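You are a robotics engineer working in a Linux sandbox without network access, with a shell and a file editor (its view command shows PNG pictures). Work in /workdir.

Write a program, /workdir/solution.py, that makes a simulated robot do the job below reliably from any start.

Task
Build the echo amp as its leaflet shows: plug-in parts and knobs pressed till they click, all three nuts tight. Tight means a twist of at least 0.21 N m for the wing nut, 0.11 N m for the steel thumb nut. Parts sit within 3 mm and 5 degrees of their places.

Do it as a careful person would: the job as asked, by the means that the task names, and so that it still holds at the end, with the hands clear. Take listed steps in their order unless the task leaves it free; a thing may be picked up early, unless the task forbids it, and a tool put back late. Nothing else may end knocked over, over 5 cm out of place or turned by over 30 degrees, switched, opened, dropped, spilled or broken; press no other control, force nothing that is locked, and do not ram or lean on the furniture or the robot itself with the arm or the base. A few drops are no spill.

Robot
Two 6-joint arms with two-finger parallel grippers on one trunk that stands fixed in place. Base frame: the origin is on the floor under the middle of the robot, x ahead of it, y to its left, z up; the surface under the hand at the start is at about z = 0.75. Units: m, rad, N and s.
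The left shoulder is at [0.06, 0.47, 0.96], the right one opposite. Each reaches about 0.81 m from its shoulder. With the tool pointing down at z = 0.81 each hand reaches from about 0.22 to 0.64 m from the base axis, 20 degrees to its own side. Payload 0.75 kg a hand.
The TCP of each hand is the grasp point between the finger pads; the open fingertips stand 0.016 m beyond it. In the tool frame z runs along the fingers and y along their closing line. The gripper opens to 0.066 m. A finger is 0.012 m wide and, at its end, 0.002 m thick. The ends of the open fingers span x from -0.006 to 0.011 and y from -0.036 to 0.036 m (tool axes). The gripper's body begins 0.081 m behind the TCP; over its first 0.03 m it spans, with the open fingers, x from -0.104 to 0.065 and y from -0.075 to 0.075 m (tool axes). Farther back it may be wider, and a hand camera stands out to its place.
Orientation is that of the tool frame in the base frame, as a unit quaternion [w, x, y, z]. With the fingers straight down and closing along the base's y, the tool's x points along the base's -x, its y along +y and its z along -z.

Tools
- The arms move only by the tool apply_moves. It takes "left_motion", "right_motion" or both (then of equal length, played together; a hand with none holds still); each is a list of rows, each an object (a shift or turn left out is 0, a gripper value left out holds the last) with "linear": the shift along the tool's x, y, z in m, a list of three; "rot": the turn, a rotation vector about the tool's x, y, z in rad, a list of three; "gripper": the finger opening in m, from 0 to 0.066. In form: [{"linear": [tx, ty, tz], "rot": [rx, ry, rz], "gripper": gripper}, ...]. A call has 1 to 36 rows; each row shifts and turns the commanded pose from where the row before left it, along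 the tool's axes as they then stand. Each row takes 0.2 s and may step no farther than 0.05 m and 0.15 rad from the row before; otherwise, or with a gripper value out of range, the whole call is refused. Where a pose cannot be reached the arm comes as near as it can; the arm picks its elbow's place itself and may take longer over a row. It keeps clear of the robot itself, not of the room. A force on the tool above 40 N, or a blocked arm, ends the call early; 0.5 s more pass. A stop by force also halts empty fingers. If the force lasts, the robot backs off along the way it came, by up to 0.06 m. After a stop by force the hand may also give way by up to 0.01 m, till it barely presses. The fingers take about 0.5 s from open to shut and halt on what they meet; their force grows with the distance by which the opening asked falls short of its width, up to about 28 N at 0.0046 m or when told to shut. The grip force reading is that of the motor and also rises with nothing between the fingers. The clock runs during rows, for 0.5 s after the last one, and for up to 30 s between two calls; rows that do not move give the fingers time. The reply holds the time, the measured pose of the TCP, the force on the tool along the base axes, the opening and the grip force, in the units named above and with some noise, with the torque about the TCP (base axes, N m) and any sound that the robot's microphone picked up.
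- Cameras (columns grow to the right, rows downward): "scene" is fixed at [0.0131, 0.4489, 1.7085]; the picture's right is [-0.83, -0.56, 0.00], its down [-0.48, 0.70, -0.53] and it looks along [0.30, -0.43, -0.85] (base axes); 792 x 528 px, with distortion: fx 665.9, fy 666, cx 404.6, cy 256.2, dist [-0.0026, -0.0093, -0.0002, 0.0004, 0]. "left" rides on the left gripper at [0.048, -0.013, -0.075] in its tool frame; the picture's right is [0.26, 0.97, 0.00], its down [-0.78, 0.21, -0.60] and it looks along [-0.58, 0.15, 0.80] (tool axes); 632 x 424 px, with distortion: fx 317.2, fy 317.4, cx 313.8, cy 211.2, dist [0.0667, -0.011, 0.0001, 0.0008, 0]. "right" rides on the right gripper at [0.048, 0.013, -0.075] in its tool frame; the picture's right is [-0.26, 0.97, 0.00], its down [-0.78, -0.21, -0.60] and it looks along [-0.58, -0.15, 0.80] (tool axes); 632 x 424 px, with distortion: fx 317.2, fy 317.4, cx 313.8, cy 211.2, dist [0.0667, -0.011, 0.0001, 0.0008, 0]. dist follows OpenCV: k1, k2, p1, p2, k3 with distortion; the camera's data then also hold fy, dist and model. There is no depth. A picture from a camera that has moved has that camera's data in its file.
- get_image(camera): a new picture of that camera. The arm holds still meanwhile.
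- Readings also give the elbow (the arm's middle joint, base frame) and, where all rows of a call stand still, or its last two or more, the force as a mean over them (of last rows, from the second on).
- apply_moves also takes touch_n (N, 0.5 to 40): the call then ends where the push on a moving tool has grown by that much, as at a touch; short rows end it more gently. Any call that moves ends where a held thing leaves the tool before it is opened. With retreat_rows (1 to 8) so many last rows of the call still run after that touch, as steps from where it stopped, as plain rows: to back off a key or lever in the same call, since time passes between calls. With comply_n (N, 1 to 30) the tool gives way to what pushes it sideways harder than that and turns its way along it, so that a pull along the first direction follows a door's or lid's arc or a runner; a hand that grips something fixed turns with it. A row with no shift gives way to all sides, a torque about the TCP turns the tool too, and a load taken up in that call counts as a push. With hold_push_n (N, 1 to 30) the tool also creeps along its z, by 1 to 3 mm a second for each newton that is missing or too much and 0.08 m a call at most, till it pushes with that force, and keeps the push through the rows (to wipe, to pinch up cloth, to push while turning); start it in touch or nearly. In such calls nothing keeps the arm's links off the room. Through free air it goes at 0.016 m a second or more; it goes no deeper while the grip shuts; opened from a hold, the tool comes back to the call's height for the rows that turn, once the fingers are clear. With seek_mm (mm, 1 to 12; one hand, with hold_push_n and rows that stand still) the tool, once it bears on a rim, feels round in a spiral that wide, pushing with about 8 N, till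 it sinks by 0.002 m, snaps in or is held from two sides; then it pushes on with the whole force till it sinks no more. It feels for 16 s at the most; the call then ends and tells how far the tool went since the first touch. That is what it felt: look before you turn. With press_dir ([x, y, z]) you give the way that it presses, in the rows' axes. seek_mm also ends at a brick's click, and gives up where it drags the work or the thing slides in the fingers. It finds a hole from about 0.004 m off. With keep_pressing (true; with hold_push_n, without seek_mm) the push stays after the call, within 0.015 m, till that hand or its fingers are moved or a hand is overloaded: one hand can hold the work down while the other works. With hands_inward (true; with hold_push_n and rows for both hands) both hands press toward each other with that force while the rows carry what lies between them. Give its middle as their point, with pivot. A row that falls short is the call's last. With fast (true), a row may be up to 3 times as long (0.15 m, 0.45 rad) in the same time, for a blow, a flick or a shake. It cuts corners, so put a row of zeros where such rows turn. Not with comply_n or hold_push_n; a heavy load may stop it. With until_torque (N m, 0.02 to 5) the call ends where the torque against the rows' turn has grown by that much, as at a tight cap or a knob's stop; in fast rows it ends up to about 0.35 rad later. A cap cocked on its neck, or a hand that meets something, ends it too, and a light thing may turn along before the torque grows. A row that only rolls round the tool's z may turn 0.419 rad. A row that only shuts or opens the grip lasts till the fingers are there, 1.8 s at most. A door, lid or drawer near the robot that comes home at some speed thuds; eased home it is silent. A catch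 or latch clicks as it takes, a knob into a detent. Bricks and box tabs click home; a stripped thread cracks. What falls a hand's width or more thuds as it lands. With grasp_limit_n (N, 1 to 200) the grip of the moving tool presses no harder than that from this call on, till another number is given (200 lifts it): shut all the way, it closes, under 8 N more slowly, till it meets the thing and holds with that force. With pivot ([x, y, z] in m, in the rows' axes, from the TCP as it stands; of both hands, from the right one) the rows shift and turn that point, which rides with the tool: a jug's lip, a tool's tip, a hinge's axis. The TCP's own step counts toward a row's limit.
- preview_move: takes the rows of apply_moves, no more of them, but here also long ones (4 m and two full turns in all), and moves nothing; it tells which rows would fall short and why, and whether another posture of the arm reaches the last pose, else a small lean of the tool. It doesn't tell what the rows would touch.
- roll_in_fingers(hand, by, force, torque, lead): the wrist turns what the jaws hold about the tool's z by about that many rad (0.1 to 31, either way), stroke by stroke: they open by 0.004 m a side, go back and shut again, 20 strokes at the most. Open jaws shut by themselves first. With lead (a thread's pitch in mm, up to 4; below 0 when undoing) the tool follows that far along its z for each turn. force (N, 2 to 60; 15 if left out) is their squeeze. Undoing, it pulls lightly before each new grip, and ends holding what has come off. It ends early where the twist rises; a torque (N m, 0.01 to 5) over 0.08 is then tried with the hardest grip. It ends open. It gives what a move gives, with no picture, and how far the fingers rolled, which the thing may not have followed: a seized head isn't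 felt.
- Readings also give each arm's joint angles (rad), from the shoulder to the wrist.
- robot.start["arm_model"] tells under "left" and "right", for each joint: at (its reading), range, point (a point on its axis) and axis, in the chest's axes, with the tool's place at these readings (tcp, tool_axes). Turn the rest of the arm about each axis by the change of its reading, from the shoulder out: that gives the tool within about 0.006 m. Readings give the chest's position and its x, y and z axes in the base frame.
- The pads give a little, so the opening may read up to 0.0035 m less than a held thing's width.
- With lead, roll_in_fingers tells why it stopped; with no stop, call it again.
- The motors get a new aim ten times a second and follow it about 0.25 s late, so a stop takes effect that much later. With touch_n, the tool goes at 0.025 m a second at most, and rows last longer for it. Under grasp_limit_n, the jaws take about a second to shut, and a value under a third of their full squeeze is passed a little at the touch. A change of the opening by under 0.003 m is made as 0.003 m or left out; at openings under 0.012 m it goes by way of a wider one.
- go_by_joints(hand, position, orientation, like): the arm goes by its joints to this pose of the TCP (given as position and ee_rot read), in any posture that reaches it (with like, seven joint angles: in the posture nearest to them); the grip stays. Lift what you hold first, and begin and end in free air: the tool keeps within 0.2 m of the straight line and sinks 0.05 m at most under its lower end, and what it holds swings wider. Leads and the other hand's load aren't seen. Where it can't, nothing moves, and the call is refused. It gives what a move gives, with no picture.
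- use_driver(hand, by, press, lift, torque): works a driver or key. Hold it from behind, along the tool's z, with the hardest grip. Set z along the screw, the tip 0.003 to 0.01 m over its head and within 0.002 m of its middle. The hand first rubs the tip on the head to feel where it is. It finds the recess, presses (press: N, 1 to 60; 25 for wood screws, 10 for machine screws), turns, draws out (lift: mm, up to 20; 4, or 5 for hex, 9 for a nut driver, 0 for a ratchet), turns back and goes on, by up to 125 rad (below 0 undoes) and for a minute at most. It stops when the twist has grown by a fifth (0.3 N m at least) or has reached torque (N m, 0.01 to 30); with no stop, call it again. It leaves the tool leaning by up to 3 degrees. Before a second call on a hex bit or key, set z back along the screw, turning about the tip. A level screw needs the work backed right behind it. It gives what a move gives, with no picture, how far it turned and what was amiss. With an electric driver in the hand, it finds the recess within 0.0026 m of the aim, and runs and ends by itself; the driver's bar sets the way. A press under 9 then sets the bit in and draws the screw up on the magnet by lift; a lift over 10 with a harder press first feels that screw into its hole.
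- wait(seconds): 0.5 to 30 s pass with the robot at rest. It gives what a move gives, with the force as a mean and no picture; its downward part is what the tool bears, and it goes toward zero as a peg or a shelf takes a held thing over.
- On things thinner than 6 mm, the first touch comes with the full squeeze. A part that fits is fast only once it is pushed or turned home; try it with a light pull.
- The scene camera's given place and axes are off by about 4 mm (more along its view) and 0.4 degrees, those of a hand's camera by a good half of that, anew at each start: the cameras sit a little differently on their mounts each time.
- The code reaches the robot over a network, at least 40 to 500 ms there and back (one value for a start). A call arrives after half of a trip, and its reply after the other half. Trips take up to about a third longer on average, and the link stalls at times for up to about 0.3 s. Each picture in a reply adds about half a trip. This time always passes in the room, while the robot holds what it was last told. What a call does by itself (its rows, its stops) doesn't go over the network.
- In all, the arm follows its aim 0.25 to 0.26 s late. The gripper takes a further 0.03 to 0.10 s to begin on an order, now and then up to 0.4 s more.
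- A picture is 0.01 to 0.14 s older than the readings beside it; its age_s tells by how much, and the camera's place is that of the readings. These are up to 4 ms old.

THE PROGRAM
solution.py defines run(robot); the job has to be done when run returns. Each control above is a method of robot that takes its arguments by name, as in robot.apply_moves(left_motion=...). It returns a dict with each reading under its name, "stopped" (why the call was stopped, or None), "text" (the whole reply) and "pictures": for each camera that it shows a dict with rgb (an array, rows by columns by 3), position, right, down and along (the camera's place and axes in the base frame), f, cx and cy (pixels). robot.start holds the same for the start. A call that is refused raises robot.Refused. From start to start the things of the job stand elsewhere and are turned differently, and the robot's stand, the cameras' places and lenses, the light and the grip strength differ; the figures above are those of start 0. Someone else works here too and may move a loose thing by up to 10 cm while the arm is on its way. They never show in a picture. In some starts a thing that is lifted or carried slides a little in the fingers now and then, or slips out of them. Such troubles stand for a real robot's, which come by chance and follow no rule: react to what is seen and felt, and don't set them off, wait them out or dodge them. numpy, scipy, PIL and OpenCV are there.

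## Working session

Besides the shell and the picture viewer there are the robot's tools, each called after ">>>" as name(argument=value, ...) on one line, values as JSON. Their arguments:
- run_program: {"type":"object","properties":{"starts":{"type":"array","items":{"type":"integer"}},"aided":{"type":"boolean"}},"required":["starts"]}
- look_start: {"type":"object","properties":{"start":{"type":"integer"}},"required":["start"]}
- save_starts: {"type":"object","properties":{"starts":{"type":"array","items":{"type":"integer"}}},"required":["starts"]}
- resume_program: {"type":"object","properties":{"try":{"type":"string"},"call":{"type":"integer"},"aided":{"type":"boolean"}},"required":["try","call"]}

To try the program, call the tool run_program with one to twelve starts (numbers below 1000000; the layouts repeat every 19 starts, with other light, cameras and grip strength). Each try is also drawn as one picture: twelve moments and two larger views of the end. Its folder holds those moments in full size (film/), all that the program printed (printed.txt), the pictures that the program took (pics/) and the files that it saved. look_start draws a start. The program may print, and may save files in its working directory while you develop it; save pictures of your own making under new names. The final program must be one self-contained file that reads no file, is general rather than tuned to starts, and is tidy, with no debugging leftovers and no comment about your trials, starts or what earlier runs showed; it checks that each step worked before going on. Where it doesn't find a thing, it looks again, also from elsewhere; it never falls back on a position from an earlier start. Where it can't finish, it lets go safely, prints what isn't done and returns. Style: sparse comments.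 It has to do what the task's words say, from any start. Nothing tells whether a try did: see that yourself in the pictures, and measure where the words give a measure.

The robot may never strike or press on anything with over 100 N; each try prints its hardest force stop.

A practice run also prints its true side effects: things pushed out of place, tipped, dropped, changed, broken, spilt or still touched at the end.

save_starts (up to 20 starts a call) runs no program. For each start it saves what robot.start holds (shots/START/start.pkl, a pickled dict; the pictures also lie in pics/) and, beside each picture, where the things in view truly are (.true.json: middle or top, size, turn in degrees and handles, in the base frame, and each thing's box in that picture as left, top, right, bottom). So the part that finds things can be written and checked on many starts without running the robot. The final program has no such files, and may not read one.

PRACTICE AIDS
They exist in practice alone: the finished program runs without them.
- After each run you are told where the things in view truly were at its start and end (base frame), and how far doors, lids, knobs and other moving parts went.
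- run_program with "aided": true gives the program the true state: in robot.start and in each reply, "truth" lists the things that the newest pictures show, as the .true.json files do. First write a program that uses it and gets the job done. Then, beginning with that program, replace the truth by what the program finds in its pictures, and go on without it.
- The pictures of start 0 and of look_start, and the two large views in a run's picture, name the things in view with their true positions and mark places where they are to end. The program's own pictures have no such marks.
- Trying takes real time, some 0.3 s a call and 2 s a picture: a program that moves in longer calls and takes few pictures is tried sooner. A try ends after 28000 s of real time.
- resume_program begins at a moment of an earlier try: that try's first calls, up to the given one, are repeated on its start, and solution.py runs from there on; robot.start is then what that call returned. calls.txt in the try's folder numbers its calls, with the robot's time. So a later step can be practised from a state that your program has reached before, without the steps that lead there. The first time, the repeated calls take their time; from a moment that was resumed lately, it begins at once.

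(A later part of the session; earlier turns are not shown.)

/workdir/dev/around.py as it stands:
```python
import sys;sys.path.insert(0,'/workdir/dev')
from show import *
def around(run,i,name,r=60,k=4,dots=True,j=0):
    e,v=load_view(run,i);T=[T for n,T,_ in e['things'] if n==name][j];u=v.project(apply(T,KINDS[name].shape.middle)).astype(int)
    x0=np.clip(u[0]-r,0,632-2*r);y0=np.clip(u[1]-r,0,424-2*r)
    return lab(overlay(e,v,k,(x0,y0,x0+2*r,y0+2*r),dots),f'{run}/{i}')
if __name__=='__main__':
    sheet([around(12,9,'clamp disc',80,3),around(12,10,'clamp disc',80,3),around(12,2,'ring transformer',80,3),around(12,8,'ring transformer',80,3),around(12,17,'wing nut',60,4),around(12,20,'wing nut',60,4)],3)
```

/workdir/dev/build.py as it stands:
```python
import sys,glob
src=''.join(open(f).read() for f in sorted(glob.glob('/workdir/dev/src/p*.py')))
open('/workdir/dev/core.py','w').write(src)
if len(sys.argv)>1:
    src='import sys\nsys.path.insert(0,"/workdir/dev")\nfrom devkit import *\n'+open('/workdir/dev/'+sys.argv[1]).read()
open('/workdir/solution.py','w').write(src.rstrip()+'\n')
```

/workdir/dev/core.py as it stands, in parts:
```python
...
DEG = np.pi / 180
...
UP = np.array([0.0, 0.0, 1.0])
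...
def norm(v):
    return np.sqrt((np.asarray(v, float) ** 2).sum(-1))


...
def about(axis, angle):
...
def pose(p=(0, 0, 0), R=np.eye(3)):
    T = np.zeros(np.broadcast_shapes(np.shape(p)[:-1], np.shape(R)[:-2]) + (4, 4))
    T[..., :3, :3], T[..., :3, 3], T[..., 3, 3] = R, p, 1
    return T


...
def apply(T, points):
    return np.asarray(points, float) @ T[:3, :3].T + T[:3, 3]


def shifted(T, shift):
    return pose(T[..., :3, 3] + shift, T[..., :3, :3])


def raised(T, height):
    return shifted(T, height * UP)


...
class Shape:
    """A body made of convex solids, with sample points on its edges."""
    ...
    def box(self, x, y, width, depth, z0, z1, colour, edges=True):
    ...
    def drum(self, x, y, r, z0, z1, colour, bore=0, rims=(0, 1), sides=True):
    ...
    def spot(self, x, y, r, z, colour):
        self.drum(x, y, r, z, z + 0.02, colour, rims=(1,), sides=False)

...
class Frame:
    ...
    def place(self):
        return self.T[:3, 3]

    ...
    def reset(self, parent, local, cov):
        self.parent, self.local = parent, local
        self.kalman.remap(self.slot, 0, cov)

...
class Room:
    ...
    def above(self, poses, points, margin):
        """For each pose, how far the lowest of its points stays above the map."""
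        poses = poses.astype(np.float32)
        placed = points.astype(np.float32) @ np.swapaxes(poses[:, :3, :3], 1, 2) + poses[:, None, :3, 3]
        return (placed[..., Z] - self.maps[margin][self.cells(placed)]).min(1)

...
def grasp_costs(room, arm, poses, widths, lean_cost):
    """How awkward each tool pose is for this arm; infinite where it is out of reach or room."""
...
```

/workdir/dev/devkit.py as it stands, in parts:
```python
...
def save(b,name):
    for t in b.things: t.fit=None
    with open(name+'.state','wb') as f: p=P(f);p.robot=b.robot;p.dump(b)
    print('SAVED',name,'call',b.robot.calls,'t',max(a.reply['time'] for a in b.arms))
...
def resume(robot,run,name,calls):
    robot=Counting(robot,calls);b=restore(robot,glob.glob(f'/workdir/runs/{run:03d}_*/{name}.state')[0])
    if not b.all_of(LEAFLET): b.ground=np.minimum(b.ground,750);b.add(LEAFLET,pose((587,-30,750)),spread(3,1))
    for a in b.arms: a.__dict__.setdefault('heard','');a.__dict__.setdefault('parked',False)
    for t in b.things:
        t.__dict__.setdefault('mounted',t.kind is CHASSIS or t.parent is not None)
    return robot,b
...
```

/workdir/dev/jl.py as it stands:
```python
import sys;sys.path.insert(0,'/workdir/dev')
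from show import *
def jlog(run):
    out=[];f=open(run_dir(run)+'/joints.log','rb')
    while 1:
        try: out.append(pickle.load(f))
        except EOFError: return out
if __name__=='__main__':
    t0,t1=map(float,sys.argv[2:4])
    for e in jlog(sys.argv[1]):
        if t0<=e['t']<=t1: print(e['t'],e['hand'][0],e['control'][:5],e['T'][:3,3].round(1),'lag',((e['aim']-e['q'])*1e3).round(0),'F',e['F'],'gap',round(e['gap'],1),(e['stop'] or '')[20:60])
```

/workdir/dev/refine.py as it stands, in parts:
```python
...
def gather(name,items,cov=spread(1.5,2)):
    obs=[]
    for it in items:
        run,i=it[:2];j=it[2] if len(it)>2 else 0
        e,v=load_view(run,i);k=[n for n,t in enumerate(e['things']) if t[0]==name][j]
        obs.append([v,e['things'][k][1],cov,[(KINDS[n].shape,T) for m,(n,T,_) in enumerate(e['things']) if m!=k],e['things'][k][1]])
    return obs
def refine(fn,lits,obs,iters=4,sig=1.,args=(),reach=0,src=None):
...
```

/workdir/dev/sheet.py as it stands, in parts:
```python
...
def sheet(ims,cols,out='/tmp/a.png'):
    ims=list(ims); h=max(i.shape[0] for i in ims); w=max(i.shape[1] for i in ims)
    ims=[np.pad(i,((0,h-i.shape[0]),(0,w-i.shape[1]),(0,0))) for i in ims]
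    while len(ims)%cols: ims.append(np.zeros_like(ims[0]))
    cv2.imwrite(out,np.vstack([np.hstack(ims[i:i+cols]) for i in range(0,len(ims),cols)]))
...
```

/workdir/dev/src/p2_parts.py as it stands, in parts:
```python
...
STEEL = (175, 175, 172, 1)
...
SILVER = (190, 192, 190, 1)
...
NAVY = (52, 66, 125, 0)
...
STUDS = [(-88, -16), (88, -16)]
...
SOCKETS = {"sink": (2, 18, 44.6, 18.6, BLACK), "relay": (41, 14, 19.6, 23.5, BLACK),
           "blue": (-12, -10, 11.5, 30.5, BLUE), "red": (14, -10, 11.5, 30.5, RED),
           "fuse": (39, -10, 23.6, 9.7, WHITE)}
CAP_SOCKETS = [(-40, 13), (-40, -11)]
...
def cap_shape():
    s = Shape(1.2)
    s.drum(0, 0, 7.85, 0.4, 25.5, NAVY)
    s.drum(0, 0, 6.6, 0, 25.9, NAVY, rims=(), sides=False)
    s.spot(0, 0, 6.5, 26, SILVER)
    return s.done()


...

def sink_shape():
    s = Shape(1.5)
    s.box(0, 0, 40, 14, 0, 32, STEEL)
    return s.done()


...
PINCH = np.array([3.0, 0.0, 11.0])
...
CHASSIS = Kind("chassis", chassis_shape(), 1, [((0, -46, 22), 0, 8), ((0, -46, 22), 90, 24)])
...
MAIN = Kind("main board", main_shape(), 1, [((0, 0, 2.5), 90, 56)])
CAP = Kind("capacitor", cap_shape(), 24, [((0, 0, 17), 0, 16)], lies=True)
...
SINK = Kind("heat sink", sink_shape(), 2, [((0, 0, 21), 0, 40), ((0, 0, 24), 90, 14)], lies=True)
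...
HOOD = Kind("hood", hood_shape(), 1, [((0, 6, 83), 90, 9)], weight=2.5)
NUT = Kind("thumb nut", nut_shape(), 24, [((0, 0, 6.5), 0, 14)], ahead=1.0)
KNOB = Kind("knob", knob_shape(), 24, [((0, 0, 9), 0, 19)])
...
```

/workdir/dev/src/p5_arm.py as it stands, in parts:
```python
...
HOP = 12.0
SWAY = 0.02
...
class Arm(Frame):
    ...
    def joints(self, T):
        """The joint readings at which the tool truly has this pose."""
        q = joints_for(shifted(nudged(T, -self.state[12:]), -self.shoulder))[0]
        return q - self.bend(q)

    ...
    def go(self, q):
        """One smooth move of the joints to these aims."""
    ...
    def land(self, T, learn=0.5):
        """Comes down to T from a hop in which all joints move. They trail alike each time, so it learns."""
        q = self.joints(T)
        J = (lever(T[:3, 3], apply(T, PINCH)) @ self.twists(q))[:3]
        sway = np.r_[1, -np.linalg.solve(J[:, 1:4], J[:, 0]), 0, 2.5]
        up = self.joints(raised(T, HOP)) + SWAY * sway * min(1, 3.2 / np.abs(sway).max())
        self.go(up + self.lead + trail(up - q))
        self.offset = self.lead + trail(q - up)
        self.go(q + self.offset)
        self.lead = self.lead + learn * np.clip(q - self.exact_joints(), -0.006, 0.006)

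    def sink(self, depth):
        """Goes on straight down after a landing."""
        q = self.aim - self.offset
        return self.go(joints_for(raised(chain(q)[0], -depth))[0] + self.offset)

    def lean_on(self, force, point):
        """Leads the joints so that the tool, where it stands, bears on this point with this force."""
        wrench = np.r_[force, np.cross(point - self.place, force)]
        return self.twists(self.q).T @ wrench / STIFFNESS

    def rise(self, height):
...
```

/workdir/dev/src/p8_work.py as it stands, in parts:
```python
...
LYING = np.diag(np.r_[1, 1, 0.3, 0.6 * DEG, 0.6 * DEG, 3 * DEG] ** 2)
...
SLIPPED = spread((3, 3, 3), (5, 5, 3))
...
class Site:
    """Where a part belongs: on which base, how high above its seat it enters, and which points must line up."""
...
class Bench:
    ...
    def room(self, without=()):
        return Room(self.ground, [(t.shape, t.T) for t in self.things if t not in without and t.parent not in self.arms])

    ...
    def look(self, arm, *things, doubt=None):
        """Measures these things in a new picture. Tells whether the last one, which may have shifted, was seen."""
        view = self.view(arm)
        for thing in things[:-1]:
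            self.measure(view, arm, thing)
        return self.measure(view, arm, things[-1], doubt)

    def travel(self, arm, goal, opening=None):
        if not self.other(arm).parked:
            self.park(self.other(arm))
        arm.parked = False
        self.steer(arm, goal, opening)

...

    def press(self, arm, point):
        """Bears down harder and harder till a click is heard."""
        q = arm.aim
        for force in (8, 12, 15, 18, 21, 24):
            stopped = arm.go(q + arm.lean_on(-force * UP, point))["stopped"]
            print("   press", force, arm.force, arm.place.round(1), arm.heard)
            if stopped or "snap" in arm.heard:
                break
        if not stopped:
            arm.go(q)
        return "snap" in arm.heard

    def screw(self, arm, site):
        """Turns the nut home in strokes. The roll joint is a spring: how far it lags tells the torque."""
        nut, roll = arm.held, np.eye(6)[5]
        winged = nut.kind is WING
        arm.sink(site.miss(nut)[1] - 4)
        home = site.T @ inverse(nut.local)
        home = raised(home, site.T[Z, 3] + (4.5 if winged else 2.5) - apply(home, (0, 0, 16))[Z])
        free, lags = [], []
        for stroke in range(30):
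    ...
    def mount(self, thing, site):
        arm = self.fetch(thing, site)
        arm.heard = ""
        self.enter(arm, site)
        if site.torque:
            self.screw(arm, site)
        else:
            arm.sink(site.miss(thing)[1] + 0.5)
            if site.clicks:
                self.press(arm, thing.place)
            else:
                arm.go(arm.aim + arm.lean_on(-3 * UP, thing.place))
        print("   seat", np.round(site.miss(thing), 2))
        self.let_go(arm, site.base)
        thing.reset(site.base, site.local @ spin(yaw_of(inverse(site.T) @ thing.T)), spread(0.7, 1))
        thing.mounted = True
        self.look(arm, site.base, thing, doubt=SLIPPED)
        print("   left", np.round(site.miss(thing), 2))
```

```bash
cd /workdir/dev; sed -i 's/s.drum(0, 0, 7.85, 0.4, 25.5, NAVY)/s.drum(0, 0, 7.85, 0.4, 25.7, NAVY)/; s/s.spot(0, 0, 6.5, 26, SILVER)/s.spot(0, 0, 6.75, 26, SILVER)/' src/p2_parts.py; cat > e12.py <<'EOF'
def run(robot):
    robot,b=resume(robot,31,'fuse',606);L,R=b.arms;ch=one(b,CHASSIS);main=one(b,MAIN)
    one(b,CAP,1).reset(None,pose((376.4,-213.7,758),about(Z,195*DEG)@about(X,np.pi/2)),LYING)
    for i in (0,1): b.mount(one(b,CAP,i),Site(CAP,main,(*CAP_SOCKETS[i],1.6),4.7,clicks=True));save(b,f'cap{i}')
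    b.mount(one(b,SINK),Site(SINK,main,(*SOCKETS['sink'][:2],1.6),4.7,[(-20,0,0),(20,0,0)],clicks=True));save(b,'sink')
EOF
python3 build.py e12.py
```

```text
(no output)
```

>>> resume_program(try="031_start0", call=606)

```text
start 0: the program ran to its end; ended at 1014 s after 207 calls; force stops 1, the hardest at 40 N; side effects: none; picture: runs/032_start0/film.png
truly, at the start (base frame, m): amplifier chassis middle [0.466, -0.03, 0.786], turned -88.0 degrees; ring transformer middle [0.346, 0.15, 0.763], turned -51.0 degrees; clamp disc middle [0.307, -0.032, 0.754], turned -39.0 degrees; main board middle [0.513, -0.228, 0.764], turned -90.0 degrees; tone board middle [0.512, -0.314, 0.772], turned 0.0 degrees; amplifier hood middle [0.488, 0.214, 0.795], turned 89.0 degrees; wing nut middle [0.394, 0.392, 0.757], turned -120.0 degrees; capacitor middle [0.454, -0.504, 0.758], turned 93.0 degrees; capacitor middle [0.373, -0.202, 0.758], turned 28.0 degrees; heat sink middle [0.578, -0.266, 0.757], turned -21.0 degrees; relay middle [0.313, -0.348, 0.758], turned 6.0 degrees; blue player module middle [0.311, -0.207, 0.769], turned -108.0 degrees; red radio module middle [0.297, -0.25, 0.769], turned -108.0 degrees; flat fuse middle [0.597, -0.384, 0.753], turned 28.0 degrees; steel thumb nut middle [0.325, -0.513, 0.755], turned -107.0 degrees; steel thumb nut middle [0.387, -0.346, 0.755], turned -18.0 degrees
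truly, at the end (base frame, m): amplifier chassis middle [0.348, -0.014, 0.786], turned -88.0 degrees; ring transformer middle [0.376, 0.049, 0.77], turned -88.0 degrees; clamp disc middle [0.375, 0.049, 0.787], turned -18.0 degrees; main board middle [0.379, -0.048, 0.77], turned -88.0 degrees; tone board middle [0.303, -0.016, 0.802], turned -88.0 degrees; amplifier hood middle [0.488, 0.214, 0.795], turned 89.0 degrees; wing nut middle [0.376, 0.049, 0.798], turned -100.0 degrees; capacitor middle [0.391, -0.007, 0.782], turned -20.0 degrees; capacitor middle [0.367, -0.008, 0.782], turned -27.0 degrees; heat sink middle [0.397, -0.049, 0.785], turned -88.0 degrees; relay middle [0.395, -0.089, 0.777], turned -88.0 degrees; blue player module middle [0.369, -0.036, 0.784], turned -87.0 degrees; red radio module middle [0.37, -0.062, 0.784], turned -87.0 degrees; flat fuse middle [0.371, -0.087, 0.777], turned -89.0 degrees; steel thumb nut middle [0.325, -0.513, 0.755], turned -107.0 degrees; steel thumb nut middle [0.387, -0.346, 0.755], turned -18.0 degrees
 [0.13 0.1 ]
SAVED cap0 call 678 t 855.5
PLAN capacitor right grip 9 16 tilt 0 at [ 376. -214.  758.] stop (array([ 500., -390.,  758.]), 90) 0.2s
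  v16 r|capac 0.88/97 0.8mm 0.3
  v17 r|capac 0.85/103 0.2mm 0.2
  v18 r|capac 0.91/119 0.7mm 1.3
  v19 r|capac 0.89/115 0.5mm 1.1
  v20 r|capac 0.78/91 2.9mm 0.6
PLAN capacitor right grip 15 16 tilt 48 at [ 503. -390.  758.] stop (array([ 500., -390.,  750.]), 0) 0.2s
  v21 r|capac 0.91/111 0.2mm 0.2
  v22 r|capac 0.90/95 0.1mm 0.1
  v23 r|capac 0.81/76 0.8mm 0.5
  v24 r|capac 0.83/76 0.2mm 0.2
  v25 r|capac 0.82/79 1.1mm 0.1
PLAN capacitor right grip 0 16 tilt 0 at [ 501. -391.  750.] stop None 0.0s
  v26 r|capac 0.71/70 0.2mm 0.1
  v27 r|capac 0.77/88 0.2mm 0.1
  v28 r|capac 0.87/91 0.7mm 0.7
  v29 r|chass 0.91/156 0.4mm 0.0|main  0.79/327 0.3mm 0.0|tone  0.89/64 0.2mm 0.1|capac 0.90/95 0.3mm 0.5
  v30 r|chass 0.74/76 0.2mm 0.0|main  0.82/281 0.2mm 0.0|tone  1.00/34 0.1mm 0.0|capac 0.80/88 0.1mm 0.4
   enter 0 1 [0.51 7.  ] [0.38 0.11]
    #746 go_by_joints t=933.3 stop=None ['heard: snap']
   press 8 [ 1.2  2.9 15. ] [368.5  -8.9 796.1] heard: snap
   seat [ 0.34 -1.01]
  v31 r|main  0.81/397 0.2mm 0.0|capac 0.85/71 0.1mm 0.2
   left [ 0.13 -0.  ]
SAVED cap1 call 750 t 936.9
PLAN heat sink right grip 14 40 tilt 24 at [ 584. -251.  757.] stop (array([ 520., -400.,  757.]), 90) 0.2s
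  v32 r|heat  0.79/76 0.6mm 0.4
  v33 r|heat  0.75/72 0.3mm 0.1
  v34 r|heat  0.71/68 0.3mm 0.5
  v35 r|heat  0.74/71 0.6mm 0.3
  v36 r|heat  0.89/85 1.4mm 0.4
PLAN heat sink right grip 15 40 tilt 48 at [ 521. -400.  757.] stop (array([ 520., -400.,  750.]), 0) 0.2s
  v37 r|heat  0.72/78 0.4mm 0.1
  v38 r|heat  0.75/97 0.3mm 0.0
  v39 r|heat  0.74/86 0.3mm 0.5
  v40 r|heat  0.62/75 0.1mm 0.4
  v41 r|heat  0.72/81 0.8mm 0.7
PLAN heat sink right grip 0 40 tilt 0 at [ 521. -400.  750.] stop None 0.0s
  v42 r|heat  0.66/78 0.6mm 0.3
  v43 r|heat  0.65/83 0.1mm 0.1
  v44 r|heat  0.67/89 1.1mm 0.5
  v45 r|chass 0.96/148 0.2mm 0.0|main  0.79/387 0.2mm 0.0|tone  NO 0.00/0 0.0mm 0.0|heat  0.69/91 0.1mm 0.3
  v46 r|chass 0.94/93 0.0mm 0.0|main  0.72/310 0.0mm 0.0|tone  NO 0.00/0 0.0mm 0.0|heat  0.78/100 0.1mm 0.1
   enter 0 0 [0.38 6.12] [0.24 0.43]
   press 8 [ 8.9 11.5 17.1] [399.2 -49.8 801.4] 
    #809 go_by_joints t=1009.7 stop=None ['heard: snap']
   press 12 [10.5 13.5 20. ] [399.3 -50.2 800.7] heard: snap
   seat [ 0.5  -0.58]
  v47 r|main  0.74/327 0.2mm 0.0|heat  0.73/67 0.2mm 0.4
   left [ 0.26 -0.12]
SAVED sink call 813 t 1013.9
```

```bash
cd /workdir/dev; grep "enter\|press\|seat\|stop=st" ../runs/032_start0/printed.txt | head -6 | cut -c1-150; cat > /tmp/t.py <<'EOF'
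import sys;sys.path.insert(0,'/workdir/dev')
from around import *
sheet([around(32,i,'heat sink',r,370/2/r,False) for i,r in [(33,74),(36,74),(38,92),(41,74),(43,92),(44,92),(46,92),(47,92)]],4)
EOF
python3 /tmp/t.py
```

```text
   enter 0 2 [0.46 7.49] [1.02 0.75]
   press 8 [ 8.5 12.1 17. ] [390.5 -10.5 796.3] 
   press 12 [ 8.9 13.  18. ] [390.4 -11.2 795. ] 
   press 15 [12.  16.2 17.1] [390.7 -13.2 790.6] 
   press 18 [ 7.2 10.9 20.4] [390.9 -13.5 790.1] 
   press 21 [18.2 24.8 25.9] [391.  -13.5 790.1] 
```

View /tmp/a.png

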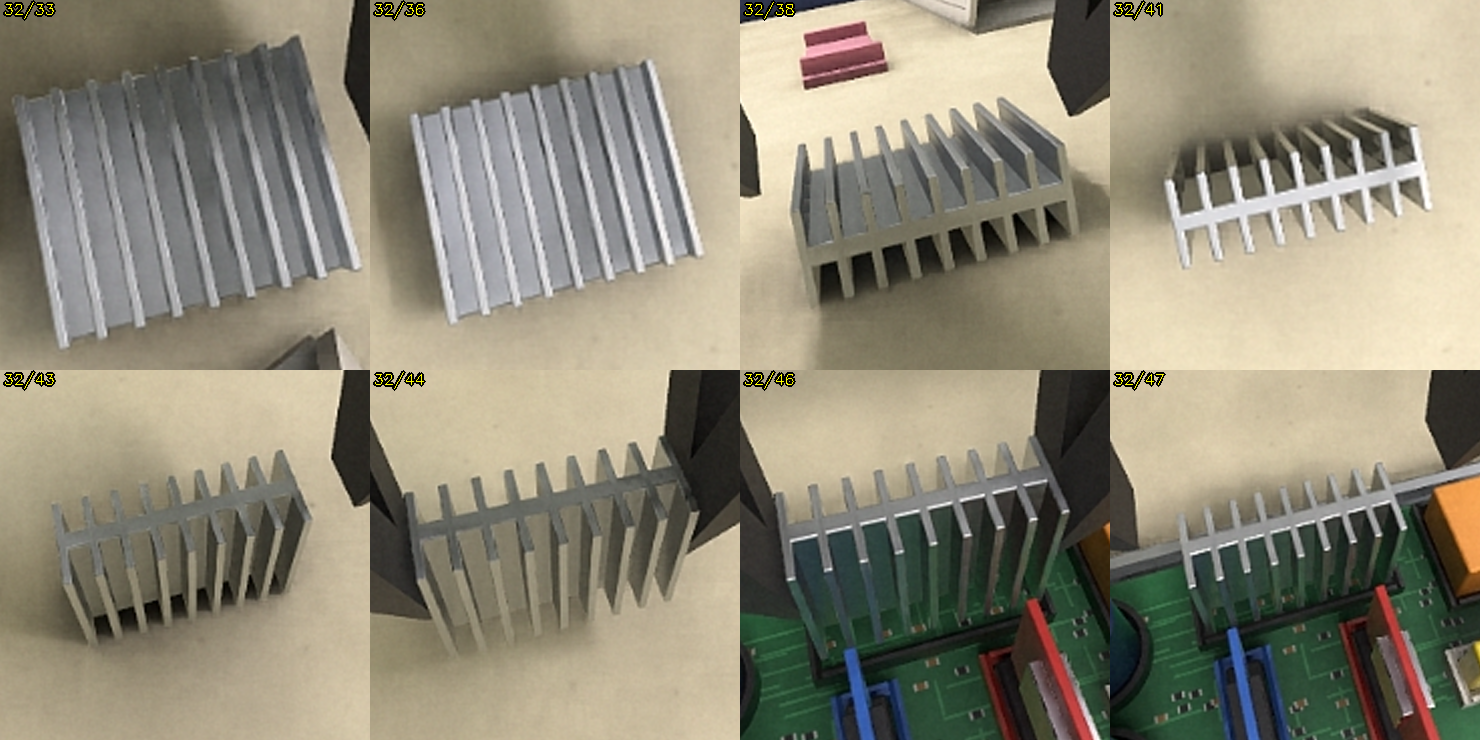

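```bash
cd /workdir/dev; sed -n 1,32p ../runs/032_start0/printed.txt | tail -17 | cut -c1-170; python3 jl.py 32 840 856; cat > /tmp/t.py <<'EOF'
import sys;sys.path.insert(0,'/workdir/dev')
from around import *
sheet([around(32,i,'capacitor',r,370/2/r,False,j) for i,r,j in [(9,60,0),(11,60,0),(14,60,0),(15,60,0),(25,60,1),(27,60,1),(30,60,1),(31,60,1)]],4)
EOF
python3 /tmp/t.py
```

```text
  v12 r|capac 0.88/92 0.6mm 0.9
  v13 r|chass 0.81/90 0.1mm 0.1|main  0.80/324 0.2mm 0.0|tone  0.88/240 0.1mm 0.1|capac 0.61/68 0.7mm 0.3
  v14 r|chass 0.88/122 0.2mm 0.0|main  0.77/327 0.2mm 0.0|tone  0.78/148 0.0mm 0.0|capac 0.59/71 0.5mm 0.4
   enter 0 2 [0.46 7.49] [1.02 0.75]
   press 8 [ 8.5 12.1 17. ] [390.5 -10.5 796.3] 
   press 12 [ 8.9 13.  18. ] [390.4 -11.2 795. ] 
   press 15 [12.  16.2 17.1] [390.7 -13.2 790.6] 
   press 18 [ 7.2 10.9 20.4] [390.9 -13.5 790.1] 
   press 21 [18.2 24.8 25.9] [391.  -13.5 790.1] 
    #675 go_by_joints t=853.4 stop=stopped (right hand): the force on the tool passed its limit at 40 N (the readings are from after the stop); the commanded pose is now 
   press 24 [4.2 5.1 2. ] [390.8 -13.2 790.3] 
   seat [ 1.9  -5.74]
  v15 r|main  0.77/413 0.1mm 0.0|capac 0.81/68 0.2mm 0.1
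   left [0.13 0.1 ]
SAVED cap0 call 678 t 855.5
PLAN capacitor right grip 9 16 tilt 0 at [ 376. -214.  758.] stop (array([ 500., -390.,  758.]), 90) 0.2s
  v16 r|capac 0.88/97 0.8mm 0.3
841.1 r go_by [391.1 -10.7 820.7] lag [  3. -26. -16.  -5.  -0.   6.] F [-0.9 -1.9 -2.5] gap 14.6 
842.0 r go_by [391.2 -12.1 801.5] lag [-1. -7. -3.  4. -1. -1.] F [0.  0.3 3.4] gap 14.6 
843.3 r go_by [389.5 -11.2 813.5] lag [  1. -39. -17.  -4.   4.   7.] F [ 0.6  0.7 -7. ] gap 14.6 
844.2 r go_by [391.8 -11.6 804. ] lag [-1. -3. -6.  5.  3. -2.] F [2.2 2.3 3.6] gap 14.6 
845.2 r go_by [389.  -10.9 812.6] lag [  1. -42. -16.  -5.   3.   0.] F [ 0.3  1.6 -6.9] gap 14.6 
846.1 r go_by [391.4 -11.1 803.5] lag [-1. -5. -2.  6.  0. -6.] F [2.1 3.1 3.2] gap 14.6 
847.0 r go_by [390.4 -10.9 796.8] lag [-0. -6.  1. -1. -5.  1.] F [1.3 1.3 6.3] gap 14.6 
847.8 r go_by [390.5 -10.8 796.8] lag [-0. -4.  2. -1. -7.  1.] F [1.2 0.2 8.1] gap 14.6 
848.7 r go_by [390.5 -10.5 796.3] lag [-2. 15. 17. -7.  3. -0.] F [ 8.5 12.1 17. ] gap 14.6 
849.5 r go_by [390.4 -11.2 795. ] lag [-3. 24. 25. -5.  7. -4.] F [ 8.9 13.  18. ] gap 14.6 
850.4 r go_by [390.7 -13.2 790.6] lag [-1. 29. 19. -6. 22. -4.] F [12.  16.2 17.1] gap 14.9 
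851.3 r go_by [390.9 -13.5 790.1] lag [-1. 34. 27. -9. 24. -4.] F [ 7.2 10.9 20.4] gap 14.6 
852.1 r go_by [391.  -13.5 790.1] lag [-3. 41. 35. -5. 25. -7.] F [18.2 24.8 25.9] gap 14.6 
853.4 r go_by [390.8 -13.2 790.3] lag [0. 0. 0. 0. 0. 0.] F [4.2 5.1 2. ] gap 14.6 : the force on the tool passed its limit
854.5 r apply [391.2 -12.7 790.2] lag [ 0.  0. -1. -0.  5. -0.] F [7.2 9.5 0.5] gap 25.4 
855.5 r go_by [390.7 -13.4 822.7] lag [  1. -42. -11.   0.  -1.   1.] F [-0.5  0.2 -6.1] gap 25.7 
```

View /tmp/a.png

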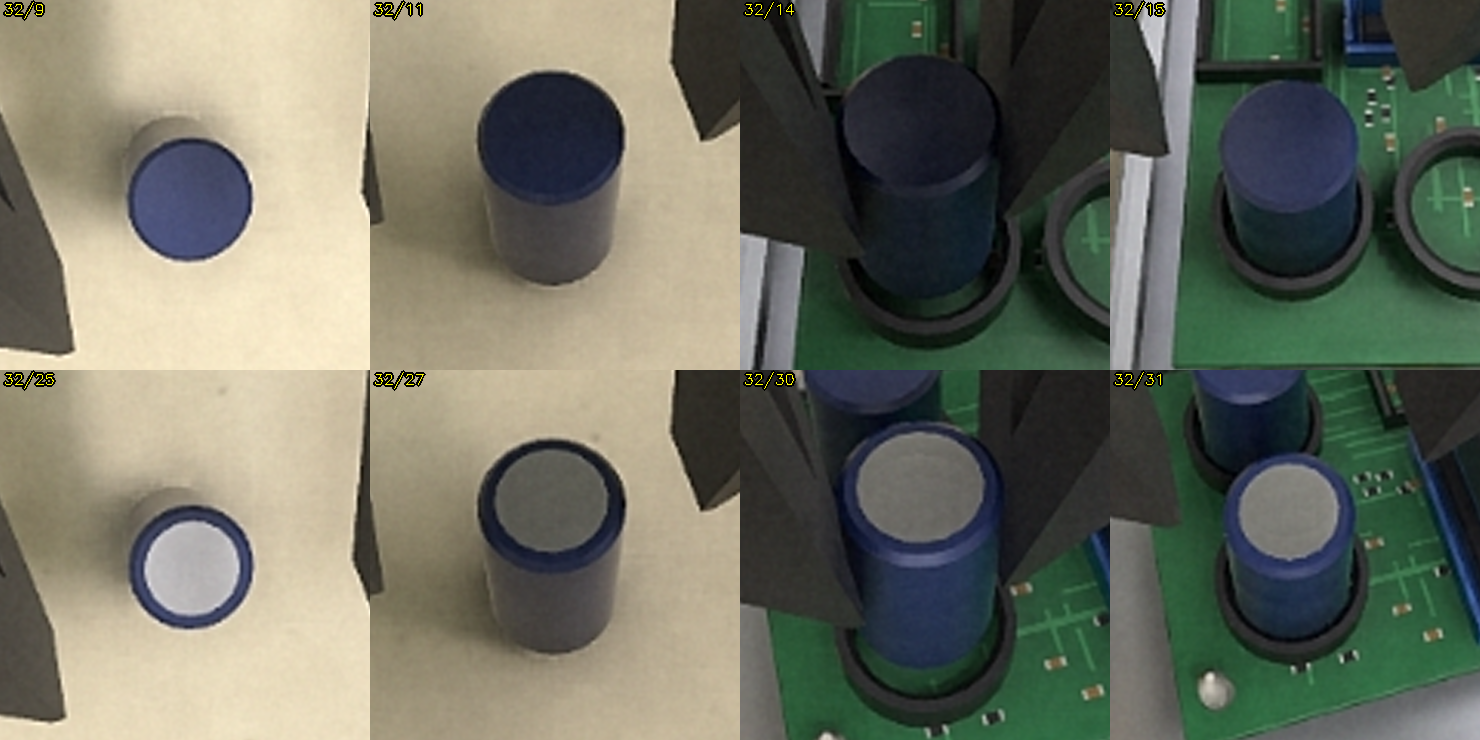

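```bash
cd /workdir/dev
python3 - <<'EOF'
s=open('src/p2_parts.py').read()
s=s.replace('''    s.box(0, 0, 40, 14, 0, 32, STEEL)
''','''    s.box(0, 0, 40, 3, 0, 32, STEEL)
    for x in np.linspace(-19.4, 19.4, 9):
        s.box(x, 0, 1.2, 14, 0, 32, STEEL)
''').replace("def sink_shape():\n    s = Shape(1.5)","def sink_shape():\n    s = Shape(2.0)")
s=s.replace('s.spot(0, 0, 6.75, 26, SILVER)','s.spot(0, 0, 6.2, 26, SILVER)').replace('s.drum(0, 0, 6.6, 0, 25.9, NAVY','s.drum(0, 0, 6.9, 0, 25.95, NAVY')
open('src/p2_parts.py','w').write(s)
s=open('src/p5_arm.py').read()
s=s.replace('''        up = self.joints(raised(T, HOP)) + SWAY * sway * min(1, 3.2 / np.abs(sway).max())
''','''        size = self.held.shape.radius if self.held else 1
        up = self.joints(raised(T, HOP)) + SWAY * sway * min(1, 3.2 / np.abs(sway).max(), 80 / size)
''')
open('src/p5_arm.py','w').write(s)
s=open('src/p8_work.py').read()
a=s.index('    def press(self');b=s.index('    def screw(self')
s=s[:a]+'''    def press(self, arm, point, forces):
        """Bears down harder and harder till a click is heard or something gives."""
        q, level = arm.aim, arm.place[Z]
        for force in forces:
            if "snap" in arm.heard or arm.place[Z] < level - 2.5:
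                break
            stopped = arm.go(q + arm.lean_on(-force * UP, point))["stopped"]
            print("   press", force, arm.force, arm.place.round(1), arm.heard)
            if stopped:
                return
        arm.go(q)

    def push_home(self, arm, thing):
        """Presses on the top of a part that stands in its socket, with the fingertips."""
        kind, top = thing.kind, thing.shape.high[Z] * UP
        grips = (kind.turns[:, None] @ kind.grips[kind.widths == kind.widths.max()]).reshape(-1, 4, 4)
        grips = shifted(grips, top - (grips @ (PINCH[X], 0, 16, 1))[:, :3])
        costs = grasp_costs(self.room([thing]), arm, thing.T @ grips, -3, 2.0) + 0.01 * norm((thing.T @ grips - arm.T)[:, :3, Y])
        grip = grips[costs.argmin()]
        self.travel(arm, raised(thing.T @ grip, 25), 0 if kind.widths.max() < 22 else 12)
        for _ in range(4):
            arm.land(raised(thing.T @ grip, 4))
            if norm((arm.place - (thing.T @ grip)[:3, 3])[:2]) < 1.2:
                break
        arm.sink(4.5)
        self.press(arm, apply(thing.T, top), (10, 14, 18, 21, 24, 27))
        arm.rise(30)

'''+s[b:]
s=s.replace('''                self.press(arm, thing.place)
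''','''                self.press(arm, thing.place, (7, 10, 13, 16))
''')
s=s.replace('''        thing.mounted = True
        self.look(arm, site.base, thing, doubt=SLIPPED)
''','''        thing.mounted = True
        self.look(arm, site.base, thing, doubt=SLIPPED)
        if site.clicks and "snap" not in arm.heard:
            self.push_home(arm, thing)
''')
open('src/p8_work.py','w').write(s)
EOF
cat > e12.py <<'EOF'
def run(robot):
    robot,b=resume(robot,32,'sink',813);L,R=b.arms;ch=one(b,CHASSIS);main=one(b,MAIN)
    one(b,KNOB,3).reset(None,pose((314,244,750)),LYING)
    b.mount(one(b,HOOD),Site(HOOD,ch,(0,0,7),15.4,[(*p,0) for p in STUDS],.9));save(b,'hood')
    b.mount(one(b,NUT,1),Site(NUT,ch,(*STUDS[1],61),11,torque=.11));save(b,'nut1')
EOF
python3 build.py e12.py;  cat > /tmp/t.py <<'EOF'
import sys;sys.path.insert(0,'/workdir/dev')
from refine import *
cov=np.diag(np.r_[1,1,.4,.5*DEG,.5*DEG,2*DEG]**2)
o=gather('capacitor',[(32,i,1) for i in range(16,32)],cov)
s=refine('cap_shape','7.85 0.4 25.7 6.2',o,4)
o=gather('heat sink',[(32,i) for i in range(32,48)],cov)
s=refine('sink_shape','3 32 19.4 1.2 14',o,4)
EOF
python3 /tmp/t.py
```

```text
cap_shape share [0.98 0.94 0.96 0.93 0.86 0.93 0.98 0.93 0.96 0.89 0.86 0.83 0.97 0.96 0.87 0.99]
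7.85->7.91 0.4->0.38 25.7->25.21 6.2->6.01
sink_shape share [0.98 0.97 0.94 0.98 0.94 0.97 0.97 0.97 0.96 0.91 0.98 0.93 0.93 0.97 0.95 0.96]
3->2.85 32->31.92 19.4->19.35 1.2->1.28 14->13.93
```

>>> resume_program(try="032_start0", call=813)

```text
start 0: the program ran to its end; ended at 1285 s after 209 calls; force stops 1, the hardest at 40 N; side effects: none; picture: runs/033_start0/film.png
truly, at the start (base frame, m): amplifier chassis middle [0.466, -0.03, 0.786], turned -88.0 degrees; ring transformer middle [0.346, 0.15, 0.763], turned -51.0 degrees; clamp disc middle [0.307, -0.032, 0.754], turned -39.0 degrees; main board middle [0.513, -0.228, 0.764], turned -90.0 degrees; tone board middle [0.512, -0.314, 0.772], turned 0.0 degrees; amplifier hood middle [0.488, 0.214, 0.795], turned 89.0 degrees; wing nut middle [0.394, 0.392, 0.757], turned -120.0 degrees; capacitor middle [0.454, -0.504, 0.758], turned 93.0 degrees; capacitor middle [0.373, -0.202, 0.758], turned 28.0 degrees; heat sink middle [0.578, -0.266, 0.757], turned -21.0 degrees; relay middle [0.313, -0.348, 0.758], turned 6.0 degrees; blue player module middle [0.311, -0.207, 0.769], turned -108.0 degrees; red radio module middle [0.297, -0.25, 0.769], turned -108.0 degrees; flat fuse middle [0.597, -0.384, 0.753], turned 28.0 degrees; steel thumb nut middle [0.325, -0.513, 0.755], turned -107.0 degrees; steel thumb nut middle [0.387, -0.346, 0.755], turned -18.0 degrees
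truly, at the end (base frame, m): amplifier chassis middle [0.348, -0.015, 0.786], turned -88.0 degrees; tone board middle [0.302, -0.016, 0.802], turned -88.0 degrees; amplifier hood middle [0.347, -0.015, 0.802], turned -88.0 degrees; steel thumb nut middle [0.325, -0.513, 0.755], turned -107.0 degrees; steel thumb nut middle [0.335, -0.103, 0.816], turned -170.0 degrees; amplifier knob middle [0.514, 0.354, 0.758], turned -56.0 degrees; amplifier knob middle [0.6, 0.216, 0.758], turned -84.0 degrees; amplifier knob middle [0.511, 0.402, 0.758], turned -126.0 degrees; amplifier knob middle [0.314, 0.245, 0.758], turned -101.0 degrees; module holder middle [0.292, -0.258, 0.754], turned -108.0 degrees; narrow board rest middle [0.433, -0.248, 0.755], turned -90.0 degrees; wide board rest middle [0.513, -0.228, 0.755], turned -90.0 degrees; amplifier leaflet middle [0.632, -0.028, 0.897], turned -90.0 degrees
PLAN hood left grip 10 9 tilt 8 at [488. 213. 751.] stop None 0.0s
  v0 l|hood 0.98/127 0.6mm 0.1
  v1 l|hood 0.96/113 0.3mm 0.0
  v2 l|hood 0.92/63 2.0mm 0.6
  v3 l|chass NO 0.00/0 0.0mm 0.0|main  NO 0.00/0 0.0mm 0.0|tone  NO 0.00/0 0.0mm 0.0|hood 0.72/53 0.1mm 0.1
  v4 l|chass NO 0.00/0 0.0mm 0.0|main  NO 0.00/0 0.0mm 0.0|tone  NO 0.71/12 0.0mm 0.0|hood 0.71/51 0.3mm 0.3
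   enter 0 2 [ 0.81 16.76] [ 0.79 10.31]
   seat [1.09 0.55]
  v5 l|chass NO 1.00/9 0.0mm 0.0|hood 0.99/109 0.4mm 0.5
   left [0.37 0.15]
SAVED hood call 842 t 1049.6
PLAN thumb nut right grip 0 14 tilt 0 at [ 388. -347.  750.] stop None 0.0s
  v6 r|thumb 0.92/68 0.2mm 0.0
  v7 r|thumb 0.86/66 0.1mm 0.0
  v8 r|thumb 0.97/62 0.9mm 2.8
  v9 r|chass 0.86/38 0.3mm 0.0|main  NO 0.00/0 0.0mm 0.0|tone  0.92/22 0.1mm 0.0|hood 0.94/122 0.5mm 0.1|thumb 0.92/60 0.4mm 0.5
  v10 r|chass 0.89/33 0.1mm 0.0|main  NO 0.00/0 0.0mm 0.0|tone  0.83/20 0.0mm 0.0|hood 0.98/104 0.3mm 0.0|thumb 0.93/62 0.1mm 0.1
   enter 0 0 [ 0.05 12.42] [1.32 7.78]
   stroke 0 [1.6 3.1] 12.7 [3. 5. 5. 5.]
   stroke 1 [1.2 2.6] 12.7 [3. 5. 5. 5. 3. 1. 3. 5.]
   stroke 2 [1.9 2.5] 12.4 [ 5.  3.  1.  3.  5.  5. -0.  3. 13.]
   stroke 3 [1.2 1.6] 12.4 [ 5.  5. -0.  3. 13.  5.  5.  9.  5.]
   stroke 4 [1.9 0.8] 12.4 [ 6.  7.  6.  7. 14. -2. -1.  0.  3.]
   stroke 5 [1.2 0.3] 12.4 [-1.  0.  4.  5.  5.  6.  8.  6.  7.]
   stroke 6 [ 2.  -0.8] 12.4 [0. 1. 5. 4. 7. 4. 0. 3. 6.]
   stroke 7 [ 0.9 -1.6] 12.7 [ 9.  5.  4.  4.  4.  2.  3. -1. 13.]
   stroke 8 [ 1.7 -2.3] 12.7 [13.  5. -1.  0. -0. -0.  5. 13.  4.]
   stroke 9 [ 1.1 -3.2] 12.7 [-1.  9.  9.  2.  7.  6. 13.  2.  6.]
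   stroke 10 [ 1.9 -3.9] 12.7 [-0.  0.  2.  3.  1. -3. 12.  3.  7.]
   stroke 11 [ 0.9 -4.8] 12.7 [ 2.  2.  2.  2.  1.  4. 13.  7. 21.]
   tight 12 [ 4. 13.  7. 21. 13. 25. 22. 27. 12. 22. 10. 20. 17. 37.]
   seat [ 8.22 -6.49]
  v11 r|chass 1.00/19 0.1mm 0.0|thumb 0.98/45 0.4mm 0.3
   left [ 0.41 -0.  ]
SAVED nut1 call 1022 t 1284.9
```

```bash
cd /workdir/dev; wc -l src/*.py; ls; ls ../runs | tail -5
```

```text
  230 src/p1_geom.py
  251 src/p2_parts.py
  192 src/p3_vision.py
   83 src/p4_filter.py
  234 src/p5_arm.py
  142 src/p6_room.py
  370 src/p8_work.py
 1502 total
__pycache__
around.py
bench.py
build.py
ch_poses.pkl
core.py
devkit.py
devmodels.py
e1.py
e10.py
e11.py
e12.py
e13.py
e2.py
e3.py
e4.py
e5.py
e6.py
e7.py
e8.py
e9.py
jl.py
kin.py
meas.py
old
par.json
plot.py
refine.py
sheet.py
show.py
src
t1.py
t2.py
t3.py
t4.py
t5.py
top.py
029_start0
030_start0
031_start0
032_start0
033_start0
```

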